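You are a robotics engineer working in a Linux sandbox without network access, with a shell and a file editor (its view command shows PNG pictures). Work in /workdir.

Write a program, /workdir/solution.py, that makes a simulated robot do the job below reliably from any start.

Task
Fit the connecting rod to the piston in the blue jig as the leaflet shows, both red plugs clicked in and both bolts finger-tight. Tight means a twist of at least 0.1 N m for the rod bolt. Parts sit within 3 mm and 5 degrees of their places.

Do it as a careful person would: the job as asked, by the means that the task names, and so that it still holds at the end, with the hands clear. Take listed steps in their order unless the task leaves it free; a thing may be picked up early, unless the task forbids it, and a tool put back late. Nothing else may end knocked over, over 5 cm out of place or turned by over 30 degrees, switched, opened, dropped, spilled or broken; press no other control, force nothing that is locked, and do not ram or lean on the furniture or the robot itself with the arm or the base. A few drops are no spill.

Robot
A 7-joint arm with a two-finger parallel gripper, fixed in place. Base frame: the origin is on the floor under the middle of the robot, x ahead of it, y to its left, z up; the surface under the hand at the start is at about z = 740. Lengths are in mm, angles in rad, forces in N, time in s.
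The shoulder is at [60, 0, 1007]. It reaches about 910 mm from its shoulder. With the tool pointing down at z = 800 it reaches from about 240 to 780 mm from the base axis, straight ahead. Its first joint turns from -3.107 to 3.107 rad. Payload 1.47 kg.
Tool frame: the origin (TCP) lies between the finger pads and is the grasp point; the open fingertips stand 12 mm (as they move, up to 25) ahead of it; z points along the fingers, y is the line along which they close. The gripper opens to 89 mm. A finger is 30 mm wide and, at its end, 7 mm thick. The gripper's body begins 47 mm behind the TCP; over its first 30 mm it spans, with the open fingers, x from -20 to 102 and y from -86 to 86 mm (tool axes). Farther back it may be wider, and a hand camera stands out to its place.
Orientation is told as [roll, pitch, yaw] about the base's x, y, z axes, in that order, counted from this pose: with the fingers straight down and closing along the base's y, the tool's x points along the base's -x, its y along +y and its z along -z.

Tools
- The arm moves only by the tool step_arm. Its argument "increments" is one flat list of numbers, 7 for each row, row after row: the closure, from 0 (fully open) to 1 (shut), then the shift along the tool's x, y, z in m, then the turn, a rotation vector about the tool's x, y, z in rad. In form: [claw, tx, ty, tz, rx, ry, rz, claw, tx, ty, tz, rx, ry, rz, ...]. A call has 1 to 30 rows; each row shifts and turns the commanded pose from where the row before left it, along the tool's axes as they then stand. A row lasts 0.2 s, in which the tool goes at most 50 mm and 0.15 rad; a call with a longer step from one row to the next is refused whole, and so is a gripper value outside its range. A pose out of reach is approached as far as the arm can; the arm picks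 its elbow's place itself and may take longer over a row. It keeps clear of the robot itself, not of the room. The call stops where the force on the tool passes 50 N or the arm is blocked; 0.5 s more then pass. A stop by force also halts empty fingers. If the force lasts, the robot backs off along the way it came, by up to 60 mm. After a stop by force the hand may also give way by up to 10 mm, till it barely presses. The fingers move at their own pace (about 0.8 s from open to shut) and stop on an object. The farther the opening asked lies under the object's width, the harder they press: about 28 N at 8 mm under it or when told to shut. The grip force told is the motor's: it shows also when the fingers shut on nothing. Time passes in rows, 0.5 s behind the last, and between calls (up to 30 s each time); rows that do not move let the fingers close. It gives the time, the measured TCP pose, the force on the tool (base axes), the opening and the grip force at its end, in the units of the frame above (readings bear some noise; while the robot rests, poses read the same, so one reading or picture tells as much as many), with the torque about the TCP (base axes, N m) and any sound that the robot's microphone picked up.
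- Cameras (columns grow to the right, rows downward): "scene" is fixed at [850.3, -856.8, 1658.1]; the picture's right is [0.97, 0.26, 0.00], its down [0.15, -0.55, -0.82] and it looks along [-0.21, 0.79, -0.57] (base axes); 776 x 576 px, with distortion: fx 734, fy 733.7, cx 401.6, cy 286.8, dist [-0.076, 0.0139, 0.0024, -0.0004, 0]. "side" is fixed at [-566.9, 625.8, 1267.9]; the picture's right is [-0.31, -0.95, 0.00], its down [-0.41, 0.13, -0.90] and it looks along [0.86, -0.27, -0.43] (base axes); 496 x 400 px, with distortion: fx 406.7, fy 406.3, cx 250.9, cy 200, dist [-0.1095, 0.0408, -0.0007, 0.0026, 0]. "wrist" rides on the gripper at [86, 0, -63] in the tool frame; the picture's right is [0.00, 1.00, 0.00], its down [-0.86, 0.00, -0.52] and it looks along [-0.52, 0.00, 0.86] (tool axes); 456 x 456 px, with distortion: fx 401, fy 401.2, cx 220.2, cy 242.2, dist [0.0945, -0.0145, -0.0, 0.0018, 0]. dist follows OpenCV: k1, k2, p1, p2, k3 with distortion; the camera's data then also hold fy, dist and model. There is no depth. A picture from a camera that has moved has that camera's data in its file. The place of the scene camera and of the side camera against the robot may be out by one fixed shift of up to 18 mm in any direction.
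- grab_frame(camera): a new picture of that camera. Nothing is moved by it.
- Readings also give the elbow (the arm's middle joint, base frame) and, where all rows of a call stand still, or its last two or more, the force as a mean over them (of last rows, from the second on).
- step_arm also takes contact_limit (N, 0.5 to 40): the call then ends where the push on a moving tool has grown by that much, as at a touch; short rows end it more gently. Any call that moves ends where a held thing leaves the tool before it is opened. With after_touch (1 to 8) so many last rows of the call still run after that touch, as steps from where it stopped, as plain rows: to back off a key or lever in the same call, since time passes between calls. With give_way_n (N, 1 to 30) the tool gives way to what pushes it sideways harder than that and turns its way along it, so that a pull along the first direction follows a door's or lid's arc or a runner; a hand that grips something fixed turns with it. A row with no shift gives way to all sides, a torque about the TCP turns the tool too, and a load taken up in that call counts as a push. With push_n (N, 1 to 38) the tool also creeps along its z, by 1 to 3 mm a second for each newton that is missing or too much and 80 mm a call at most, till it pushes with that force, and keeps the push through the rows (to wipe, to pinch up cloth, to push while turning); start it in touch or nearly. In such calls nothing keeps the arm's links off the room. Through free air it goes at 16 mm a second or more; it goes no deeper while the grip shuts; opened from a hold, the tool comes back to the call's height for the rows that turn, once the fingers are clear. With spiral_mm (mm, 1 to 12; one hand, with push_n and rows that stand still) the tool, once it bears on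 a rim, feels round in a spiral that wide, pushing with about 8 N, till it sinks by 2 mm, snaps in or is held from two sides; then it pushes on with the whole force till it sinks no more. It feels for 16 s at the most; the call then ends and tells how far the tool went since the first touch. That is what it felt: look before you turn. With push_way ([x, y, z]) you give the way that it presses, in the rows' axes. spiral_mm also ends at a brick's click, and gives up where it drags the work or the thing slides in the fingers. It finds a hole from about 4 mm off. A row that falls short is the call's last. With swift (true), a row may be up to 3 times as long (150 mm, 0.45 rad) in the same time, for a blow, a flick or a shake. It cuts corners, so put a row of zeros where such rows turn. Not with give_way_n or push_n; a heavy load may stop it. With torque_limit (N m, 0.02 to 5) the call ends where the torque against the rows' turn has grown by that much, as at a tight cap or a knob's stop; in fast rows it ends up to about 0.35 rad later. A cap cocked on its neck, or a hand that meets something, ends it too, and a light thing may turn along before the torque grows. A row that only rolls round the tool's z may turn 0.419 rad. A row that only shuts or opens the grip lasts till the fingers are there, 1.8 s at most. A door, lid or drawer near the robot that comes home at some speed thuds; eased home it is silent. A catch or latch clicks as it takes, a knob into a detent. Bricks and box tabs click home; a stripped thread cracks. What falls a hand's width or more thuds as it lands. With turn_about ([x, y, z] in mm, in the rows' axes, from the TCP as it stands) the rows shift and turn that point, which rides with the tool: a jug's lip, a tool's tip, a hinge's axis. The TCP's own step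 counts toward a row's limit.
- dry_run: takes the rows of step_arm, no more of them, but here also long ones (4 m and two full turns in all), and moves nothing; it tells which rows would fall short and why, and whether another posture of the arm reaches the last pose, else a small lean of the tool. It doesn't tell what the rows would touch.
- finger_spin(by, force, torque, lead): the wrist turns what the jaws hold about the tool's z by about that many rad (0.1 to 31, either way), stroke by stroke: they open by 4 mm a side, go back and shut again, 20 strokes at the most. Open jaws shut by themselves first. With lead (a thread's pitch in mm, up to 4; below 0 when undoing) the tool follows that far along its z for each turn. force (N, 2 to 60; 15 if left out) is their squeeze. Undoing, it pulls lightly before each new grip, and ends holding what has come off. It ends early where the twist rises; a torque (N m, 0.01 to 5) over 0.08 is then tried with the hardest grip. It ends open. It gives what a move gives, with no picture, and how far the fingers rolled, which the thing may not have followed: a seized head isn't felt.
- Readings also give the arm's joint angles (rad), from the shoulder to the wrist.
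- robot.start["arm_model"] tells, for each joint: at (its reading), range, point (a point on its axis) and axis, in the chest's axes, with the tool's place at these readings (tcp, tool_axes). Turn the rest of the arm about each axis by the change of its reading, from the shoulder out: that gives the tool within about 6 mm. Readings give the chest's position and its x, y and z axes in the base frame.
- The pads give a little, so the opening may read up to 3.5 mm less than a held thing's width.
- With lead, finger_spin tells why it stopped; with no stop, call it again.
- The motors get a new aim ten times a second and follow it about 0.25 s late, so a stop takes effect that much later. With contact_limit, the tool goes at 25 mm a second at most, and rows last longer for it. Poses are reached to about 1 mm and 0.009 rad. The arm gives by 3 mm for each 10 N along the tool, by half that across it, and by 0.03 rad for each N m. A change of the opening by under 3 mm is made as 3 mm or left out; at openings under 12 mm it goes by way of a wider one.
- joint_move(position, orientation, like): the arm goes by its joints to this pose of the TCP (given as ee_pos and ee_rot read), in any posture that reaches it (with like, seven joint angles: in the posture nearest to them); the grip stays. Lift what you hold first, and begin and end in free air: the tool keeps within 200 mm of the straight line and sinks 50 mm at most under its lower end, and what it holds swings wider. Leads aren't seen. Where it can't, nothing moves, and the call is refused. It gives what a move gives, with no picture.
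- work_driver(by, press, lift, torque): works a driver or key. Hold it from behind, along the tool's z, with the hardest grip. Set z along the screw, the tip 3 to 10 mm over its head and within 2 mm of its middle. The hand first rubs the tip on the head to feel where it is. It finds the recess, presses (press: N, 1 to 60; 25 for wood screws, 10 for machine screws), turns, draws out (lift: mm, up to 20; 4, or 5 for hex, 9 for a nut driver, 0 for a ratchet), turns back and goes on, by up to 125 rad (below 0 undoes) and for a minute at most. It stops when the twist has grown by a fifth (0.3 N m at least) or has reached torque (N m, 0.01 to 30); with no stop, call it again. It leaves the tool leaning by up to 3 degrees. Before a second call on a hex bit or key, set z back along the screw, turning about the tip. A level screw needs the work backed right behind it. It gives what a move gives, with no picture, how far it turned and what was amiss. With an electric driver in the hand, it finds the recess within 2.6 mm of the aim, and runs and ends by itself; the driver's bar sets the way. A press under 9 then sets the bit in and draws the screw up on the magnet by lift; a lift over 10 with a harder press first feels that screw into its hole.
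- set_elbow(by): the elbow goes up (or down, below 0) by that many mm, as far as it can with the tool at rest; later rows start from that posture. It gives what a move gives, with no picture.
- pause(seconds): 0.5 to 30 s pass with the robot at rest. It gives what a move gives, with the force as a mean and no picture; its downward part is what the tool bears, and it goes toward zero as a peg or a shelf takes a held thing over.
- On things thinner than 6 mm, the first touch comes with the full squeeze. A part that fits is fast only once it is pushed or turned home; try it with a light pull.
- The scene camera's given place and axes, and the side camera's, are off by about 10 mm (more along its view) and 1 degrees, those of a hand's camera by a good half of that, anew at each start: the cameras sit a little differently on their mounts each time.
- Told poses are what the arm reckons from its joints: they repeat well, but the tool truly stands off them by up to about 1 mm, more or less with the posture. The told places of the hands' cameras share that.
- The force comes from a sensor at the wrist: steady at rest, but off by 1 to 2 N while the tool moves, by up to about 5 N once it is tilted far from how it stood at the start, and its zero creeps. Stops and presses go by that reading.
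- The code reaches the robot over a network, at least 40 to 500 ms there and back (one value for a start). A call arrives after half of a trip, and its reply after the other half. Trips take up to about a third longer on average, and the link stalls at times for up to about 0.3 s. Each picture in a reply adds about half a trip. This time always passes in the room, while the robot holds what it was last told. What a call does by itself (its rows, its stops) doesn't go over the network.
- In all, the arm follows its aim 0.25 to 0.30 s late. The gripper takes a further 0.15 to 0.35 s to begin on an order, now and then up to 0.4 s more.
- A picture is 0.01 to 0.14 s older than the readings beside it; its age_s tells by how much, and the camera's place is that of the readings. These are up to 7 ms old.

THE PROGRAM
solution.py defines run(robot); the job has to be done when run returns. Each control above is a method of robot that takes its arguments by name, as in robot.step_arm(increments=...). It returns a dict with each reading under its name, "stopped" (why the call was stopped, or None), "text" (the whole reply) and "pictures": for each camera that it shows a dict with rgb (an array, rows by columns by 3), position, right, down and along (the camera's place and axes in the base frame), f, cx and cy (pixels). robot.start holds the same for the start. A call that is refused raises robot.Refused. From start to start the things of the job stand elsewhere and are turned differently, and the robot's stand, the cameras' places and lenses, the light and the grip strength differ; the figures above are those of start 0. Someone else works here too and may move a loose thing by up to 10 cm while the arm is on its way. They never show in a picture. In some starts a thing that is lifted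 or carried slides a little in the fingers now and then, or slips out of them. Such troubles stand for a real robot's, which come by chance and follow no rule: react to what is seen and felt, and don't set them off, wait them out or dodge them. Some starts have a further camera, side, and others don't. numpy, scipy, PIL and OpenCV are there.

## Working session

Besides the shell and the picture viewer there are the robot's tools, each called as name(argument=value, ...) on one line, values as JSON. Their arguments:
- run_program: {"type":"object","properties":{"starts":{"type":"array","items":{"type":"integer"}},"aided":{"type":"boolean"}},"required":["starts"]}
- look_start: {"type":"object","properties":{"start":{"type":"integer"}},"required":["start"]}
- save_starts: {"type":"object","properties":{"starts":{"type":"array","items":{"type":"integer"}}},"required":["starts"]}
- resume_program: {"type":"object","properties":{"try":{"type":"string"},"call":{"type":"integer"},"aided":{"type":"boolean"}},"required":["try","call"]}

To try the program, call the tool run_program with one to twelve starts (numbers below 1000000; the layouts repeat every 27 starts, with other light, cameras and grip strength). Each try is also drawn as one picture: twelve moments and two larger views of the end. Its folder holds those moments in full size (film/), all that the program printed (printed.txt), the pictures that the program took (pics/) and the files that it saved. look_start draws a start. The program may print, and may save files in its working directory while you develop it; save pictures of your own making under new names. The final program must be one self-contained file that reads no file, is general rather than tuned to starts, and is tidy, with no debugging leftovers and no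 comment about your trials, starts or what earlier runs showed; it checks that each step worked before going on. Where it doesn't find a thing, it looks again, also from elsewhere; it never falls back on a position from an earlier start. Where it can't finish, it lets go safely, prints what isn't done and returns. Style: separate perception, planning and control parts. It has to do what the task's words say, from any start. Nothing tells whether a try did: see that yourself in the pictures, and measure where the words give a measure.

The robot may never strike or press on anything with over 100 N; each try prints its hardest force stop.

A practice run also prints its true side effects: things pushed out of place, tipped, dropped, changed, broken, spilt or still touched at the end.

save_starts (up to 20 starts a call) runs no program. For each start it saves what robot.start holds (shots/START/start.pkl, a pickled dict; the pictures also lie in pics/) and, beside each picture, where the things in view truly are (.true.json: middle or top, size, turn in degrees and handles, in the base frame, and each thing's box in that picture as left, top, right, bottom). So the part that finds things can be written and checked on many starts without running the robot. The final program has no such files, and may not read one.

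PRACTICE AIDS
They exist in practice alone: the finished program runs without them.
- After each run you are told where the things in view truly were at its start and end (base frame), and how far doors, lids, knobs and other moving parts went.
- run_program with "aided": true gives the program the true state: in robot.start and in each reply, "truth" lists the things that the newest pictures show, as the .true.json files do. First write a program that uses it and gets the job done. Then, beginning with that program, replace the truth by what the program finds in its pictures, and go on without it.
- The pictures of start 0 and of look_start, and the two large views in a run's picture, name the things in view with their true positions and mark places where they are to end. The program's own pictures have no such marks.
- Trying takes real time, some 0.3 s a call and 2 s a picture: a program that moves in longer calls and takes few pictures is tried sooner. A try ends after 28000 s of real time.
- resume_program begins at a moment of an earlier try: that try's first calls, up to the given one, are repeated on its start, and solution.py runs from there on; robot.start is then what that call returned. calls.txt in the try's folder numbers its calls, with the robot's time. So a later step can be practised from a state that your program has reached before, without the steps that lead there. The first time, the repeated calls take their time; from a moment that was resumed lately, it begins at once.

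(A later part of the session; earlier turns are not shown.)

```bash
cd /workdir && cat src/a_geom.py src/b_mesh.py src/c_models.py
```

```text
"""Fits the connecting rod to the piston in the blue jig, step by step as the leaflet shows.

Lengths are in mm, angles in rad, poses are 4 x 4 matrices in the base frame.
The jig frame has its origin on the bench under the piston, x to the right along the
gudgeon pin, y towards the wall and z up.
"""
import collections
import contextlib
import copy
import functools
import itertools
import math

import cv2
import numpy as np
from scipy import ndimage
from scipy.sparse import csgraph
from scipy.spatial.transform import Rotation

# ======================================================================================
# Geometry
# ======================================================================================

X, Y, Z = np.eye(3)
TOOL_DOWN = np.diag([-1.0, 1.0, -1.0])
DICE = np.random.default_rng(0)
rad = np.radians


def unit(v):
    v = np.asarray(v, float)
    return v / np.maximum(np.linalg.norm(v, axis=-1, keepdims=True), 1e-12)


def turn(rotvec):
    return Rotation.from_rotvec(rotvec).as_matrix()


def rotvec(R):
    return Rotation.from_matrix(R).as_rotvec()


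def pose(p=(0, 0, 0), R=None):
    T = np.eye(4)
    T[:3, 3] = p
    if R is not None:
        T[:3, :3] = R
    return T


def spin(axis, angle):
    return pose(R=turn(np.asarray(axis) * angle))


def shifted(T, d):
    """T moved by d, given in the frame that T is given in."""
    return pose(T[:3, 3] + d, T[:3, :3])


def inv(T):
    return pose(-T[:3, :3].T @ T[:3, 3], T[:3, :3].T)


def apply(T, points):
    return np.asarray(points, float) @ T[:3, :3].T + T[:3, 3]


def twist(v):
    """The small motion with shift v[:3] and turn v[3:]."""
    return pose(v[:3], turn(v[3:]))


def frame_from(z, y):
    """Rotation whose z axis is z and whose y axis is as near to y as may be."""
    z = unit(z)
    y = unit(y - z * np.dot(y, z))
    return np.column_stack([np.cross(y, z), y, z])


def heading(v):
    return math.atan2(v[1], v[0])


def level(angle):
    return np.array([math.cos(angle), math.sin(angle), 0.0])


def angle_between(a, b):
    return math.acos(float(np.clip(np.dot(unit(a), unit(b)), -1, 1)))


def gap(A, B):
    """Distance and angle between two poses."""
    return np.linalg.norm(A[:3, 3] - B[:3, 3]), np.linalg.norm(rotvec(A[:3, :3].T @ B[:3, :3]))


def between(A, B, s):
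    return pose(A[:3, 3] + s * (B[:3, 3] - A[:3, 3]),
                A[:3, :3] @ turn(s * rotvec(A[:3, :3].T @ B[:3, :3])))


def in_box(points, low, high):
    inside = (points > low) & (points < high)
    return inside[..., 0] & inside[..., 1] & inside[..., -1]


def grid(*axes):
    return np.array(list(itertools.product(*axes)), float)


def thinned(points, cell):
    """One of the points from each cube of that size."""
    return points[np.unique(np.floor(points / cell), axis=0, return_index=True)[1]]


Z_TO_X = spin(Y, np.pi / 2)
HALF_TURN = spin(Z, np.pi)
UPSIDE_DOWN = spin(X, np.pi)


class Solid:
    """A closed body: its triangles, and a function for the signed distance from its skin."""

    def __init__(self, triangles, distance):
        self.triangles, self.distance = np.asarray(triangles, float), distance
        self.low, self.high = self.triangles.min((0, 1)), self.triangles.max((0, 1))

    def at(self, T):
        back = inv(T)
        return Solid(apply(T, self.triangles), lambda points: self.distance(apply(back, points)))


def from_excess(excess):
    """Signed distance of points that lie outside by excess along each axis."""
    return np.linalg.norm(np.maximum(excess, 0), axis=-1) + np.minimum(excess.max(-1), 0)


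def outline_distance(outline, cell=0.25, border=20):
    """Function for the signed distance from a closed plane outline."""
    outline = np.array(outline, float)
    cell = max(cell, np.ptp(outline, axis=0).max() / 500)
    low, high = outline.min(0) - border, outline.max(0) + border
    inside = np.zeros(np.ceil((high - low) / cell).astype(int)[::-1] + 1, np.uint8)
    cv2.fillPoly(inside, [np.round((outline - low) / cell * 16).astype(np.int32)], 1, shift=4)
    outer, inner = (cv2.distanceTransform(m, cv2.DIST_L2, cv2.DIST_MASK_PRECISE) for m in (1 - inside, inside))
    field = (outer - np.maximum(inner - 1, 0)) * cell

    def distance(points):
        near = np.clip(points, low, high)
        column, row = np.round((near - low) / cell).astype(int).T
        return field[row, column] + np.linalg.norm(points - near, axis=-1)
    return distance


def extruded(outline, x0, x1):
    """Triangles of the body between x0 and x1 whose (y, z) outline runs anticlockwise."""
    def left_of(a, b, c):
        return (b[0] - a[0]) * (c[1] - a[1]) - (b[1] - a[1]) * (c[0] - a[0])

    ring = [tuple(p) for p in outline]
    faces = []
    for a, b in zip(ring, ring[1:] + ring[:1]):
        faces += [[(x0, *a), (x0, *b), (x1, *b)], [(x0, *a), (x1, *b), (x1, *a)]]
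    while len(ring) > 2:
        for i in range(len(ring)):
            ear = a, b, c = ring[i - 2], ring[i - 1], ring[i]
            if left_of(a, b, c) > 1e-9 and not any(
                    min(left_of(a, b, p), left_of(b, c, p), left_of(c, a, p)) > -1e-9
                    for p in ring if p not in ear):
                break
        faces += [[(x1, *a), (x1, *b), (x1, *c)], [(x0, *c), (x0, *b), (x0, *a)]]
        del ring[i - 1]
    return faces


def prism(outline, x0, x1):
    flat = outline_distance(outline)
    return Solid(extruded(outline, x0, x1), lambda p: from_excess(
        np.column_stack([flat(p[:, 1:]), np.abs(p[:, 0] - (x0 + x1) / 2) - (x1 - x0) / 2])))


def block(xs, ys, zs):
    low, high = np.sort([xs, ys, zs]).T
    outline = [(low[1], low[2]), (high[1], low[2]), (high[1], high[2]), (low[1], high[2])]
    return Solid(extruded(outline, low[0], high[0]),
                 lambda p: from_excess(np.abs(p - (low + high) / 2) - (high - low) / 2))


def lathe(profile, facets=24):
    """Solid turned about z whose (radius, z) profile runs anticlockwise."""
    angles = np.arange(facets + 1) % facets * 2 * np.pi / facets
    rings = [np.column_stack([r * np.cos(angles), r * np.sin(angles), z + 0 * angles]) for r, z in profile]
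    faces = []
    for i, (low, high) in enumerate(zip(rings, rings[1:])):
        if profile[i][0] > 0:
            faces.append(np.stack([low[:-1], low[1:], high[1:]], 1))
        if profile[i + 1][0] > 0:
            faces.append(np.stack([low[:-1], high[1:], high[:-1]], 1))
    flat = outline_distance([(r or -5, z) for r, z in profile])
    return Solid(np.concatenate(faces), lambda p: flat(np.column_stack([np.hypot(p[:, 0], p[:, 1]), p[:, 2]])))


def tube(inner, outer, z0, z1, facets=24, chamfer=0.0):
    wall = [(outer - chamfer, z0), (outer, z0 + chamfer), (outer, z1 - chamfer), (outer - chamfer, z1)]
    return lathe([(inner, z0), *(wall if chamfer else wall[1:3]), (inner, z1), (inner, z0)], facets)


def arc(radius, start, end, steps=12, centre=(0, 0)):
    angles = np.linspace(start, end, steps + 1)
    return [(centre[0] + radius * math.cos(a), centre[1] + radius * math.sin(a)) for a in angles]


def hole_mark(centre, radius, T=np.eye(4)):
    """The rim of a hole in a face that looks along z, as edges of a Mesh."""
    rim = apply(T, [(*p, centre[2]) for p in arc(radius, 0, 2 * np.pi, 20, centre)])
    normals = np.tile(T[:3, 2], (len(rim) - 1, 1))
    return np.stack([rim[:-1], rim[1:], normals, normals], 1)


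class Mesh:
    """The solids of a thing, and points along the edges that may show in a picture."""

    def __init__(self, solids, marks=(), spacing=2.0):
        self.solids = solids
        self.triangles = np.concatenate([s.triangles for s in solids])
        self.normals = self._normals(self.triangles)
        edges = np.concatenate([self._edges(s.triangles) for s in solids] + list(marks))
        a, b, first, second = edges.transpose(1, 0, 2)
        length = np.linalg.norm(b - a, axis=1)
        counts = np.maximum(1, np.round(length / spacing)).astype(int)
        which = np.repeat(np.arange(len(edges)), counts)
        share = np.concatenate([(np.arange(n) + 0.5) / n for n in counts])
        self.points = a[which] + share[:, None] * (b - a)[which]
        self.tangents = unit(b - a)[which]
        self.lengths = (length / counts)[which]
        self.sides = np.stack([first, second])[:, which]
        bend = np.sum(first * second, axis=1)
        self.sharp = ((bend < math.cos(rad(28))) | (bend > 0.99999))[which]
        self.corners = np.unique(self.triangles.reshape(-1, 3).round(3), axis=0)
        self.low, self.high = self.corners.min(0), self.corners.max(0)
        self.middle = (self.low + self.high) / 2
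        self.radius = np.linalg.norm(self.corners - self.middle, axis=1).max()

    @staticmethod
    def _normals(t):
        return unit(np.cross(t[:, 1] - t[:, 0], t[:, 2] - t[:, 0]))

    @classmethod
    def _edges(cls, triangles):
        """Rows of: both ends of an edge and the normals of its two faces."""
        seen, edges = {}, []
        for corners, normal in zip(triangles, cls._normals(triangles)):
            keys = [tuple(c) for c in corners.round(4) + 0.0]
            for i, j in ((0, 1), (1, 2), (2, 0)):
                other = seen.get((keys[j], keys[i]))
                seen[keys[i], keys[j]] = normal
                if other is not None and np.dot(other, normal) < 0.9999:
                    edges.append([corners[i], corners[j], normal, other])
        return np.array(edges)

    def distance(self, points, reach):
        """Signed distances of the points from the thing; those over reach are told as reach."""
        flat = points.reshape(-1, 3)
        found = np.full(len(flat), float(reach))
        near = np.flatnonzero(in_box(flat, self.low - reach, self.high + reach))
        for solid in self.solids if len(near) else ():
            index = near[in_box(flat[near], solid.low - reach, solid.high + reach)]
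            if len(index):
                found[index] = np.minimum(found[index], solid.distance(flat[index]))
        return found.reshape(points.shape[:-1])


class Body:
    """A mesh at a pose."""

    def __init__(self, mesh, T):
        self.mesh, self.T = mesh, T

    @property
    def middle(self):
        return apply(self.T, self.mesh.middle)


# ======================================================================================
# The things of the job
# ======================================================================================

BENCH_HEIGHT = 740.5
SPLIT_HEIGHT = 196.1      # of the rod's split face, when the rod hangs in the jig
STAND_HEIGHT = 168.0      # of the same face in the orange stand
PIN_HEIGHT = 60.8
PISTON_FLAT = 39.5
BOLT_SPAN = 36.5
CAP_BOSS = 23.9
BOARD_TOP = 8.0
WALL = 164.0
BENCH = np.array([[-880, -172], [620, 158]])
TINTS = {"grey": (0, 0), "wood": (0.22, -0.4), "copper": (0.35, -0.5), "orange": (0.62, -0.72), "red": (1.0, 0),
         "yellow": (0.17, -1.15), "blue": (-0.5, 0.42)}


def hanger(split):
    """The two pockets that carry the rod's ears, and the bar that joins them."""
    ledge, chamfer, top = split - 25.4, split - 18.9, split - 15.0
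    pocket = [block((-18, 18), (30.2, 51.8), (split - 37.3, ledge)),
              prism([(46, ledge), (51.8, ledge), (51.8, top), (49, top), (46, chamfer)], -18, 18)]
    cheek = [(12.55, ledge), (18, ledge), (18, top), (15.5, top), (12.55, chamfer)]
    pocket += [prism(cheek, 32.2, 45.8).at(spin(Z, np.pi / 2)), prism(cheek, -45.8, -32.2).at(spin(Z, -np.pi / 2))]
    return [block((-25.9, -18), (-51.8, 51.8), (split - 49.2, split - 34.3)),
            *pocket, *(solid.at(HALF_TURN) for solid in pocket)]


def cradle(T):
    """The posts on which a plug lies, its stem along x."""
    posts = [block((-19, -13), (-3, 3), (8, 19))]
    for side in (1, -1):
        posts += [block((1.2, 5.8), (14 * side, 17.5 * side), (8, 24.6)),
                  block((17.2, 22.9), (7.6 * side, 11.3 * side), (8, 26))]
    return [post.at(T) for post in posts]


def half_bearing(boss, inner=26.7, outer=33.9):
    """The arch that is both the cap and, upside down, the rod's big end."""
    rise = math.asin(boss / outer)
    return prism([(inner, 0), (45.5, 0), (45.5, boss), *arc(outer, rise, np.pi - rise, 10),
                  (-45.5, boss), (-45.5, 0), *arc(inner, np.pi, 0, 16)[:-1]], -12, 12)


def piston():
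    flat = math.acos(PISTON_FLAT / 42.6)
    side = arc(42.6, flat - np.pi / 2, np.pi / 2 - flat, 12)
    waist = prism(side + [(-y, -z) for y, z in side], 42, 80).at(spin(Y, -np.pi / 2))
    solids = [lathe([(0, 11.5), (42.6, 11.5), (42.6, 42), (0, 42)], 32), tube(39.3, 42.6, 80, 88.2, 32)]
    holes = [hole_mark((0, 0, PISTON_FLAT), 13.8, pose((0, 0, PIN_HEIGHT)) @ spin(Y, turned))
             for turned in (np.pi / 2, -np.pi / 2)]
    bored = Solid(waist.triangles, lambda p: np.maximum(waist.distance(p), 13.8 - np.hypot(p[:, 1], p[:, 2] - PIN_HEIGHT)))
    return Mesh(solids + [bored], holes)


JIG = Mesh([block((-69.4, 69.4), (-84.6, 84.6), (0, 11.5)), block((-25, 17.2), (52.6, 79.4), (11.5, 169.3)),
            tube(43, 50.1, 11.5, 27, 32), *hanger(SPLIT_HEIGHT)],
           [hole_mark((x, y, 13.7), 4.5) for x, y in grid((-58, 58), (-73, 73))], 3)
PISTON = piston()
STAND = Mesh([block((-44.5, 44.5), (-59.5, 79.7), (0, 10)), block((-25.5, 17.7), (53.1, 67.4), (10, 141)),
              *hanger(STAND_HEIGHT)], spacing=3)
WIDE_BOARD = Mesh([block((-85, 85), (-120, 120), (0, BOARD_TOP)), block((-70, 70), (85.5, 115.5), (8, 38)),
                   *(lathe([(0, 8), (3.6, 8), (3.6, 15), (0, 15)], 12).at(pose((x, 40, 0))) for x in (-35, 35)),
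                   *(block((x - 2.9, x + 2.9), (y - 1.8, y + 1.8), (8, 19)) for x, y in grid((-10, 30), (-69, -101))),
                   *cradle(pose((0, -20, 0)))], [hole_mark((x, 100, 38), 4.5) for x in (-35, 35)], 3)
NARROW_BOARD = Mesh([block((-45, 45), (-120, 120), (0, BOARD_TOP)),
                     *(block((-half, half), (y - 1.85, y + 1.85), (8, top))
                       for half, y, top in ((16, 97.6, 15), (16, 53.6, 15), (10, 4.5, 16.4), (10, -43.8, 16.4))),
                     *cradle(pose((0, -90, 0)) @ HALF_TURN)], spacing=3)
LEAFLET = Mesh([prism([(-96, 3), (-90, 0), (45, 262), (39, 265)], -210, 210), block((-210, 210), (-90, 97), (0, 3)),
                prism([(-88, 3), (86, 3), (-8, 160)], -126, 126)], spacing=6)
BENCH_TOP = Mesh([block(BENCH[:, 0], BENCH[:, 1], (-30, 0))], spacing=12)
ROOM = Mesh([block(BENCH[:, 0], BENCH[:, 1], (-60, 0)), block((-1500, 1500), (WALL, 400), (-60, 1200)),
             block((-1500, 1500), (130, 400), (425, 1200))], spacing=500)
LOW_THINGS = Mesh([block(BENCH[:, 0], BENCH[:, 1], (0, 62))], spacing=500)
LEFT_END = Mesh([block((-950, -340), (-172, 400), (0, 280))], spacing=500)
UNSEEN = Mesh([block((-950, 680), (-220, 400), (-60, 215)), block((-950, -290), (-220, 400), (0, 290)),
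               block((-1500, 1500), (WALL - 35, 400), (0, 1200)), block((-1500, 1500), (95, 400), (415, 1200))],
              spacing=500)
PEDESTAL = Mesh([block((-160, 220), (-200, 240), (600, 740)), block((-260, 20), (60, 300), (1520, 1720)),
                 lathe([(0, 740), (40, 740), (40, 1600), (0, 1600)]).at(pose((-120, 190, 0)))], spacing=500)
TRUNK = Mesh([lathe([(0, 740), (75, 740), (115, 940), (115, 1080), (0, 1080)]).at(pose((60, 0, 0)))], spacing=500)


class Grip:
    """A family of ways to hold a part, all with the jaws closing along the same line.

    The pads should cover `need` of the contact points; `toward` is the tool's way at no tilt.
    Slides and depths tell how far beside and past the anchor the fingertips may stand, and
    `margin` how far they have to keep off the part's wider pieces.
    """

    def __init__(self, width, across, toward, anchor, contacts, need, tilts, slides, depths,
                 cost=0.0, centring=0.01, margin=0.0):
        self.width, self.across, self.toward, self.anchor = width, across, toward, np.array(anchor, float)
        self.contacts, self.need, self.cost, self.centring, self.margin = contacts, need, cost, centring, margin
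        self.tilts, self.slides, self.depths = rad(np.array(tilts, float)), slides, depths


class Kind:
    """A kind of loose part: its shape, the turns that leave it alike, its rests and its grips.

    A lathed part may be turned about its z at will; `rolls` are those of such turns that look different.
    """

    def __init__(self, name, mesh, colour, rests, grips, lathed=False, reversible=False, rolls=(0,)):
        self.name, self.mesh, self.colour, self.grips, self.lathed = name, mesh, colour, grips, lathed
        self.rolls = [spin(Z, rad(roll)) for roll in rolls]
        self.rests = [shifted(T, -Z * apply(T, mesh.corners)[:, 2].min()) for T in rests]
        turns = [spin(Z, a) for a in np.arange(24) * np.pi / 12] if lathed else [np.eye(4), HALF_TURN]
        self.alike = np.array(turns + [T @ UPSIDE_DOWN for T in turns if reversible])
        self.skin = thinned(mesh.points, 5)

    def misfit(self, T, goal):
        """How far, in mm and rad, the part at T is from the goal."""
        D = inv(goal) @ T
        angles = [angle_between(D[:3, 2], S[:3, 2]) if self.lathed else gap(D, S)[1] for S in self.alike]
        return np.linalg.norm(apply(D, self.mesh.middle) - self.mesh.middle), min(angles)

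    def lies(self):
        """The different ways to lie on a level top, with the middle over the origin."""
        found = []
        for rest, yaw in itertools.product(self.rests, span(0, 359, 15 if self.mesh.radius < 32 else 10)):
            T = spin(Z, rad(yaw)) @ rest
            if all(self.misfit(T, other)[1] > 0.05 for other in found):
                found.append(shifted(T, -apply(T, self.mesh.middle) * [1, 1, 0]))
        return found


def on_axis(z0, z1):
    return grid([0], [0], np.arange(z0, z1 + 0.1))


def on_face(mesh, x, limit=46):
    points = grid([x], np.arange(-limit, limit + 1), np.arange(-35, 36))
    return points[mesh.distance(points, 1) < -0.2] * [0, 1, 1]


def span(start, stop, step):
    return np.arange(start, stop + step / 2, step)


def make_rod():
    shank = [(-9.3, -120), (9.3, -120), (13.8, -42), (20, -28), (-20, -28), (-13.8, -42)]
    mesh = Mesh([half_bearing(25.4).at(UPSIDE_DOWN), prism(shank, -7.7, 7.7),
                 tube(13.9, 18.2, -12, 12, 32).at(pose((0, 0, PIN_HEIGHT - SPLIT_HEIGHT)) @ Z_TO_X)],
                [hole_mark((0, y, 0), 6.2) for y in (-BOLT_SPAN, BOLT_SPAN)])
    grips = [Grip(24, X, -Z, (0, 0, -30), on_face(mesh, 11), 160, span(-40, 40, 10), span(-12, 12, 4),
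                  span(0, 9, 1.5), centring=0.15),
             Grip(27.5, Y, -X, (0, 0, -62), grid(span(-6, 6, 2), [0], span(-75, -47, 2)), 60, span(-60, 30, 15),
                  span(-16, 16, 4), span(2, 14, 3), 2.5)]
    return Kind("rod", mesh, "grey", [Z_TO_X], grips)


def make_pin():
    grips = [Grip(27.4, Y, -X, (0, 0, 0), on_axis(-30, 30), 16, span(-50, 50, 10), span(0, 30, 5), span(4, 28, 4))]
    return Kind("pin", Mesh([tube(7.5, 13.72, -32, 32, 32, 1.45)]), "grey", [Z_TO_X, np.eye(4)], grips, True, True)


def make_plug():
    profile = [(0, -20), (7, -20), (7.75, -19.2), (7.75, -2.6), (16.45, -2.6), (16.45, 0), (12.85, 0), (12.85, 6),
               (12.1, 6.8), (7.2, 6.8), (7.2, 23.5), (5.5, 26), (0, 26)]
    grips = [Grip(15.5, Y, -X, (0, 0, -11), on_axis(-19, -4), 13, [*span(-90, -15, 15), *span(-7, 35, 7)],
                  span(-20, 20, 2), span(3, 15, 3))]
    rests = [spin(Y, rad(69)), spin(Y, rad(116)), np.eye(4)]
    return Kind("plug", Mesh([lathe(profile, 32)], spacing=1.5), "red", rests, grips, True)


def make_sleeve():
    mesh = Mesh([tube(4.25, 6, -8, 8, 24, 0.6)], spacing=1.5)
    grips = [Grip(12, Y, -Z, (0, 0, 4), on_axis(-7, 7), 5, span(0, 90, 15), span(-18, 18, 3), span(1.5, 10.5, 1.5))]
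    return Kind("sleeve", mesh, "grey", [np.eye(4), Z_TO_X], grips, True, True)


def make_shell():
    mesh = Mesh([prism(arc(26.4, 0, np.pi, 16) + arc(24.4, np.pi, 0, 16), -11.85, 11.85)])
    bow = np.array([(0, *p) for p in arc(25.4, 0, np.pi, 80)])
    tilts = [*span(-45, 45, 15), *span(135, 225, 15)]
    grips = [Grip(23.7, X, -Z, (0, 0, 25.4), bow, 14, tilts, span(-18, 18, 6), span(-1, 6, 1)),
             Grip(52.8, Y, -Z, (0, 0, 4), grid(span(-11, 11, 1), [0], [4]), 10, span(-135, 135, 45), span(-16, 16, 4),
                  span(2, 14, 3), 1.0)]
    return Kind("shell", mesh, "copper", [np.eye(4), UPSIDE_DOWN, Z_TO_X], grips)


def make_core():
    profile = [(0, -16), (28, -16), (28, -13.7), (24.15, -13.7), (24.15, 13.7), (28, 13.7), (28, 16), (0, 16)]
    disc = np.array([(*p, 0) for p in grid(span(-27, 27, 3), span(-27, 27, 3)) if np.hypot(*p) < 27])
    grips = [Grip(32, Z, -X, (0, 0, 0), disc, 70, [0], [0], span(-12, 8, 4)),
             Grip(56, Y, -Z, (0, 0, 0), grid([0], [0], (-14.7, 14.7)), 2, span(0, 60, 15), span(-12, 12, 4),
                  span(0, 16, 4), 1.0)]
    return Kind("core", Mesh([lathe(profile, 32)]), "yellow", [Z_TO_X, np.eye(4)], grips, True, True)


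def make_cap():
    mesh = Mesh([half_bearing(CAP_BOSS)], [hole_mark((0, y, CAP_BOSS), 4.4) for y in (-BOLT_SPAN, BOLT_SPAN)])
    grips = [Grip(24, X, -Z, (0, 0, 30), on_face(mesh, 11, 30), 70, span(-50, 50, 10), span(-12, 12, 3),
                  span(0, 9, 1.5))]
    return Kind("cap", mesh, "grey", [np.eye(4), Z_TO_X], grips)


def make_bolt():
    shank = [(0, -37), (2.8, -37), (3.6, -36.2), (3.6, 0), (8.3, 0), (8.3, 1.5), (0, 1.5)]
    mesh = Mesh([lathe(shank, 20), lathe([(0, 1.5), (7.5, 1.5), (7.5, 12), (0, 12)], 6)], spacing=1.5)
    grips = [Grip(13.6, Y, -Z, (0, 0, 7.5), on_axis(3, 11), 6, span(0, 90, 15), span(-18, 18, 1.5), span(1.5, 7.5, 2),
                  margin=1.3),
             Grip(7.3, Y, -X, (0, 0, -17), on_axis(-36, -2), 20, span(-45, 45, 15), span(-6, 6, 3), span(3, 12, 1.5),
                  margin=1.3)]
    return Kind("bolt", mesh, "grey", [spin(Y, rad(82.6)), UPSIDE_DOWN], grips, True, rolls=(0, 20, 40))


ROD, PIN, PLUG, SLEEVE = make_rod(), make_pin(), make_plug(), make_sleeve()
SHELL, CORE, CAP, BOLT = make_shell(), make_core(), make_cap(), make_bolt()
STOCK = {ROD: 1, PIN: 1, PLUG: 2, SLEEVE: 2, SHELL: 2, CORE: 1, CAP: 1, BOLT: 2}


class Part(Body):
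    """A part at a pose, with the share of its edges that pictures have borne out, and whether it lies on a top."""

    def __init__(self, kind, T, share=0.0, lying=False):
        super().__init__(kind.mesh, T)
        self.kind, self.share, self.lying, self.length = kind, share, lying, 0.0


def fingertip(opening):
    """How far the fingertips stand ahead of the TCP."""
    return math.sqrt(55 ** 2 - (opening / 2 - 9) ** 2) - 30


FINGER = Mesh([prism([(0, -50), (22, -50), (12.5, -43), (12.5, -18), (7.2, -17), (7.2, 0), (0, 0)], -15.4, 15.4)])


def fingers(tool, opening):
    return [Body(FINGER, tool @ side @ pose((0, opening / 2, fingertip(opening)))) for side in (np.eye(4), HALF_TURN)]
```

```bash
cd /workdir && cat src/d1_view.py src/d2_fit.py src/d3_jig.py
```

```text
# ======================================================================================
# Perception
# ======================================================================================

class View:
    """One picture, with its lens and the place of its camera."""

    def __init__(self, picture, tool=None, opening=None):
        self.rgb = picture["rgb"]
        self.focal = np.array([picture["f"], picture.get("fy", picture["f"])])
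        self.centre = np.array([picture["cx"], picture["cy"]])
        self.dist = np.array(picture.get("dist", np.zeros(5)), float)
        self.size = np.array(self.rgb.shape[1::-1])
        axes = np.array([picture["right"], picture["down"], picture["along"]]).T
        self.told = pose(picture["position"], Rotation.from_matrix(axes).as_matrix())
        self.T = self.told
        self.tool, self.opening = tool, opening
        self.fingers = [] if tool is None else fingers(tool, opening)

    @property
    def position(self):
        return self.T[:3, 3]

    def moved(self, tool):
        """The same camera with the tool at another pose, to tell what it would see from there."""
        view = copy.copy(self)
        view.T, view.fingers = tool @ inv(self.tool) @ self.T, fingers(tool, self.opening)
        return view

    def sees(self, points, bodies, border=12):
        seen = self.within(self.project(points), border)
        seen[seen] = ~self.hidden(points[seen], [*bodies, *self.fingers])
        return seen

    def gradients(self):
        smooth = cv2.GaussianBlur(self.rgb.astype(np.float32), (0, 0), 0.7)
        return [cv2.Scharr(smooth, -1, *d, scale=1 / 32) for d in ((1, 0), (0, 1))]

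    def tints(self):
        """Logarithms of red over green and of blue over green; dark pixels count as grey."""
        logs = np.log(cv2.GaussianBlur(self.rgb.astype(np.float32), (0, 0), 0.8) + 12)
        return logs[..., [0, 2]] - logs[..., 1:2]

    def pixels(self, local):
        """Pixels of points that are given in the camera's frame."""
        flat = np.clip(local[..., :2] / np.maximum(local[..., 2:], 1.0), -1.3, 1.3)
        x, y = flat[..., 0], flat[..., 1]
        k1, k2, p1, p2 = self.dist[:4]
        rr = x * x + y * y
        gain = 1 + rr * (k1 + rr * k2)
        bent = np.stack([x * gain + 2 * p1 * x * y + p2 * (rr + 2 * x * x),
                         y * gain + 2 * p2 * x * y + p1 * (rr + 2 * y * y)], -1)
        return bent * self.focal + self.centre

    def project(self, points):
        return self.pixels(apply(inv(self.T), points))

    def within(self, uv, border=2):
        return np.all((uv >= border) & (uv <= self.size - 1 - border), axis=-1)

    def rays(self, uv):
        uv = np.asarray(uv, float)
        flat = cv2.undistortPoints(((uv - self.centre) / self.focal).reshape(-1, 1, 2), np.eye(3), self.dist)
        return np.insert(flat.reshape(uv.shape), 2, 1, axis=-1) @ self.T[:3, :3].T

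    def on_level(self, uv, z):
        rays = self.rays(uv)
        return self.position + rays * (z - self.position[2]) / np.minimum(rays[..., 2:], -1e-3)

    def silhouette(self, bodies):
        mask = np.zeros(self.rgb.shape[:2], np.uint8)
        for body in bodies:
            local = apply(inv(self.T) @ body.T, body.mesh.triangles)
            local = local[(local[..., 2] > 5).all(1) & (np.linalg.det(local) < 0)]
            for corners in np.round(self.pixels(local) * 8).astype(np.int32):
                cv2.fillConvexPoly(mask, corners, 1, shift=3)
        return mask > 0

    def hidden(self, points, bodies, slack=0.8):
        """Which of the points lie behind one of the bodies."""
        rays = points - self.position
        hidden = np.zeros(len(points), bool)
        ranges = np.linalg.norm(rays, axis=1)
        for body in bodies:
            middle = apply(body.T, body.mesh.middle) - self.position
            nearest = np.clip(rays @ middle / ranges ** 2, 0, 1)[:, None] * rays
            near = np.flatnonzero(~hidden & (np.linalg.norm(nearest - middle, axis=1) < body.mesh.radius))
            if not len(near):
                continue
            eye = apply(inv(body.T), self.position)
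            corners = body.mesh.triangles - eye
            corners = corners[np.sum(corners[:, 0] * body.mesh.normals, axis=1) < 0]
            walls = np.cross(np.roll(corners, -1, axis=1), corners)
            volume = np.sum(walls[:, 0] * corners[:, 2], axis=1).astype(np.float32)
            local = (rays[near] @ body.T[:3, :3]).astype(np.float32)
            a, b, c = (local @ walls[:, i].T.astype(np.float32) for i in range(3))
            reach = (1 - slack / ranges[near, None]).astype(np.float32)
            hidden[near] = ((a > 0) & (b > 0) & (c > 0) & (volume < (a + b + c) * reach)).any(1)
        return hidden


def sample(image, uv):
    """Values of the image at the pixels uv, which have two leading axes."""
    return cv2.remap(image, uv.astype(np.float32), None, cv2.INTER_LINEAR, borderMode=cv2.BORDER_REPLICATE)


class Outline:
    """The edge points of a body that a view shows, and the picture's edges near each."""

    def __init__(self, view, body, others=()):
        mesh = body.mesh
        eye = apply(inv(body.T), view.position)
        faces = np.sum(mesh.sides * (eye - mesh.points), axis=2) > 0
        index = np.flatnonzero((faces[0] != faces[1]) | (mesh.sharp & faces[0]))
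        to_camera = inv(view.T) @ body.T
        index = index[view.within(view.pixels(apply(to_camera, mesh.points[index])), 3)]
        index = index[~view.hidden(apply(body.T, mesh.points[index]), [*others, body])]
        self.view, self.points = view, apply(body.T, mesh.points[index])
        local = apply(to_camera, mesh.points[index])
        self.uv = view.pixels(local)
        slopes = np.stack([view.pixels(local + 0.01 * d) - self.uv for d in view.T[:3, :3]], 2) / 0.01
        along = np.einsum("nij,nj->ni", slopes, mesh.tangents[index] @ body.T[:3, :3].T)
        self.weights = np.minimum(np.linalg.norm(along, axis=1) * mesh.lengths[index], 12) / 4
        self.normals = unit(along[:, ::-1] * [1, -1])
        self.slopes, self.pull = slopes, np.einsum("ni,nij->nj", self.normals, slopes)
        self.strokes = along * mesh.lengths[index, None]

    def draw(self, mask, width):
        ends = np.stack([self.uv - self.strokes / 2, self.uv + self.strokes / 2], 1)
        cv2.polylines(mask, np.round(ends * 8).astype(np.int32), False, 1, width, shift=3)

    def search(self, reach, keep=4):
        """Offsets along the normals and strengths (0 to 1) of the best edges within reach."""
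        if not len(self.uv):
            return np.zeros((0, keep)), np.zeros((0, keep))
        steps = np.arange(-math.ceil(reach) - 1, math.ceil(reach) + 2)
        uv = self.uv[:, None] + steps[:, None] * self.normals[:, None]
        gx, gy = (sample(g, uv) for g in self.view.gradients)
        nx, ny = self.normals.T[:, :, None, None]
        across = np.linalg.norm(gx * nx + gy * ny, axis=2)
        along = np.linalg.norm(gx * ny - gy * nx, axis=2)[:, 1:-1]
        before, peak, after = across[:, :-2], across[:, 1:-1], across[:, 2:]
        offsets = steps[1:-1] + 0.5 * (after - before) / np.maximum(2 * peak - before - after, 1e-3)
        clear = np.maximum(peak - 1.5 * along - 1.0, 0) * ((peak > before) & (peak >= after))
        best = np.argsort(-clear, axis=1)[:, :keep]
        clear = np.take_along_axis(clear, best, 1)
        return np.where(clear > 0, np.take_along_axis(offsets, best, 1), 99.0), clear / (clear + 6)

    def jacobian(self, pivot):
        """Pixels along the normals for each shift of the body and each turn about pivot."""
        return np.column_stack([self.pull, np.cross(self.points - pivot, self.pull)])


def settle(J, offsets, strengths, weights, stiffness, bias, reach):
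    """The step that lays most edge points on edges, matched softly and ever more strictly.

    stiffness and bias give the prior: the cost of a step s is s' stiffness s / 2 + bias' s.
    """
    step = np.zeros(J.shape[1])
    for sigma in np.geomspace(max(reach / 2, 0.8), 0.6, 9):
        misses = offsets - (J @ step)[:, None]
        odds = strengths * np.exp(-0.5 * (misses / sigma) ** 2)
        odds *= (weights / (odds.sum(1) + 0.25))[:, None] / sigma ** 2
        information = J.T @ (J * odds.sum(1)[:, None])
        step = np.linalg.solve(information + stiffness, J.T @ (odds * offsets).sum(1) - bias)
    return step, information


def outlines_of(body, views, others):
    return [Outline(view, body, [*others, *view.fingers]) for view in views]


def drift(T, origin, pivot):
    """The shift of pivot, a point of the body, and the turn that lead from origin to T."""
    return np.concatenate([apply(T, pivot) - apply(origin, pivot), rotvec(T[:3, :3] @ origin[:3, :3].T)])


def stepped(T, step, pivot):
    R = turn(step[3:]) @ T[:3, :3]
    return pose(apply(T, pivot) + step[:3] - R @ pivot, R)


def spread(sigmas, axes=np.eye(3)):
    """The covariance of a pose that may be shifted along and turned about the axes by about that much."""
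    both = np.kron(np.eye(2), axes)
    return both @ np.diag(np.square(sigmas)) @ both.T


def fitted(body, views, others, freedom, reaches, pivot=None):
    """The pose in which the body's edges lie best on those of the views.

    freedom is the covariance of the given pose, taken at the pivot, a point in the body's frame.
    """
    T, stiffness = body.T, np.linalg.inv(freedom)
    pivot = body.mesh.middle if pivot is None else pivot
    for reach in reaches:
        outlines = outlines_of(Body(body.mesh, T), views, others)
        rows = [(o.jacobian(apply(T, pivot)), *o.search(reach), o.weights) for o in outlines]
        step, _ = settle(*map(np.concatenate, zip(*rows)), stiffness, stiffness @ drift(T, body.T, pivot), reach)
        T = stepped(T, step, pivot)
    return T


def evidence(body, views, others, tolerance=1.2):
    """The share of the body's edges that the views bear out, and the length of those that they should show."""
    borne, length = 0.0, 0.0
    for outline in outlines_of(body, views, others):
        offsets, strengths = outline.search(tolerance + 0.5)
        if len(offsets):
            borne += outline.weights @ (strengths * np.exp(-0.5 * (offsets / tolerance) ** 2)).max(1)
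            length += outline.weights.sum()
    return borne / max(length, 1.0), length


def calibrated(mount, jig, views, reaches):
    """The correction to the wrist camera's place and the jig's pose that best explain the views."""
    stiffness = np.diag(1 / np.square([30, 30, 3, 0.002, 0.002, 0.2, 6, 6, 12, 0.012, 0.012, 0.012]))
    expected = jig
    for reach in reaches:
        rows = []
        for view in views:
            view.T = view.told @ mount
            outline = Outline(view, Body(JIG, jig), [Body(PISTON, jig), *view.fingers])
            of_camera = outline.jacobian(view.position) @ np.kron(np.eye(2), view.T[:3, :3])
            rows.append((np.column_stack([outline.jacobian(jig[:3, 3]), -of_camera]),
                         *outline.search(reach), outline.weights))
        so_far = np.concatenate([drift(jig, expected, np.zeros(3)), drift(mount, np.eye(4), np.zeros(3))])
        step, _ = settle(*map(np.concatenate, zip(*rows)), stiffness, stiffness @ so_far, reach)
        jig, mount = stepped(jig, step[:6], np.zeros(3)), mount @ twist(step[6:])
    for view in views:
        view.T = view.told @ mount
    return mount, jig


def upright(part):
    """The part's pose, turned about its own axis, if it has one, till its x points up or ahead."""
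    if not part.kind.lathed:
        return part.T
    axis = part.T[:3, 2]
    return pose(part.T[:3, 3], frame_from(axis, np.cross(axis, Z) if abs(axis[2]) < 0.9 else Y))


def best_fit(kind, starts, views, others, freedom, reaches=(10, 5, 3, 2), pivot=None):
    """The part, fitted from each of the starting poses, that the views bear out best."""
    parts = []
    for start, roll in itertools.product(starts, kind.rolls):
        own = freedom
        if kind.lathed:
            along = np.outer(*[np.concatenate([np.zeros(3), start[:3, 2]])] * 2)
            own = (np.eye(6) - along) @ freedom @ (np.eye(6) - along) + along * (0.1 if len(kind.rolls) > 1 else 1e-8)
        part = Part(kind, fitted(Part(kind, start @ roll), views, others, own, reaches, pivot))
        part.share, part.length = evidence(part, views, others)
        if kind.lathed:
            part.T = pose(part.T[:3, 3], frame_from(part.T[:3, 2], start[:3, 1]))
        parts.append(part)
    return max(parts, key=lambda part: part.share)


LOOSE = spread([5, 5, 3, 0.12, 0.12, 0.12])
ON_TOP = spread([5, 5, 0.05, 3e-4, 3e-4, 0.1])


def laid_down(part, bench, slant, slack):
    """The part's pose when set exactly on the bench or on a board, or None if it does not nearly lie so."""
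    kind, T = part.kind, upright(part)
    up = min(((rest @ S)[2, :3] for rest in kind.rests for S in kind.alike), key=lambda up: angle_between(up, T[2, :3]))
    rested = stepped(part.T, np.concatenate([np.zeros(3), np.cross(T[:3, :3] @ up, Z)]), kind.mesh.middle)
    above = min(apply(rested, kind.mesh.corners)[:, 2].min() - bench - np.array([0, BOARD_TOP]), key=abs)
    return shifted(rested, -Z * above) if angle_between(up, T[2, :3]) < slant and abs(above) < slack else None


def measured(part, views, others, bench, reaches=(8, 5, 3, 2)):
    """The part as the views show it: lying on a top, unless they clearly speak against that."""
    free = best_fit(part.kind, [part.T], views, others, LOOSE, reaches)
    starts = [T for T in (laid_down(free, bench, rad(20), 3.5), part.T if part.lying else None) if T is not None]
    if not starts:
        return free
    lying = best_fit(part.kind, starts, views, others, ON_TOP, (5, 3, 2))
    lying.lying = True
    return lying if lying.share > 0.86 * free.share else free
def blue_of(view):
    """How surely each pixel has the jig's blue, from 0 to 1."""
    pale = view.rgb.sum(2, dtype=int) >= np.percentile(view.rgb.sum(2, dtype=int), 70)
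    red, blue = np.moveaxis(view.tints - np.median(view.tints[pale], axis=0), 2, 0)
    return np.clip(np.minimum(blue - red - 0.35, 3 * blue - 0.2) / 0.25, 0, 1).astype(np.float32)


def jig_guesses(view):
    """Poses in which the jig would cover a blue patch of the view, each with how well it would."""
    blue = blue_of(view)
    patches = cv2.morphologyEx((blue > 0.5).astype(np.uint8), cv2.MORPH_CLOSE, np.ones((11, 11)))
    _, _, stats, middles = cv2.connectedComponentsWithStats(patches)
    for patch in 1 + np.argsort(-stats[1:, cv2.CC_STAT_AREA])[:5]:
        spot = view.on_level(middles[patch], BENCH_HEIGHT + 60) - 60 * Z
        if stats[patch, cv2.CC_STAT_AREA] < 100 or not 300 < np.linalg.norm(spot[:2]) < 950:
            continue
        for yaw in heading(spot) - rad(span(30, 150, 7.5)):
            T = pose(spot, turn(Z * yaw))
            for _ in range(2):
                score, by = covering(blue, view.silhouette([Body(JIG, T)]) & ~view.silhouette([Body(PISTON, T)]))
                middle = T[:3, 3] + 40 * Z
                T = shifted(T, view.on_level(view.project(middle) + by, middle[2]) - middle)
            yield score, T


def covering(image, shape):
    """The best overlap, from 0 to 1, of the shape with the image near it, and the shift that gives it."""
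    left, top, width, height = cv2.boundingRect(shape.astype(np.uint8))
    if min(width, height) < 8:
        return 0.0, np.zeros(2)
    margin = max(width, height) // 3
    window = np.pad(image, margin)[top:top + height + 2 * margin, left:left + width + 2 * margin]
    template = shape[top:top + height, left:left + width].astype(np.float32)
    _, most, _, place = cv2.minMaxLoc(cv2.matchTemplate(window, template, cv2.TM_CCORR))
    return 2 * most / (template.sum() + window.sum()), np.array(place, float) - margin


def rough_jig(views):
    """The likeliest pose of the jig in any of the views, or None."""
    best, found = 0.16, None
    for view in views:
        for overlap, T in sorted(jig_guesses(view), key=lambda guess: -guess[0])[:8]:
            for reaches in ((8, 5), (3, 2)):
                T = fitted(Body(JIG, T), [view], [Body(PISTON, T)], spread([15, 15, 3, 0.002, 0.002, 0.1]), reaches)
            score = overlap * evidence(Body(JIG, T), [view], [Body(PISTON, T)], 1.5)[0]
            if score > best:
                best, found = score, T
    return found
```

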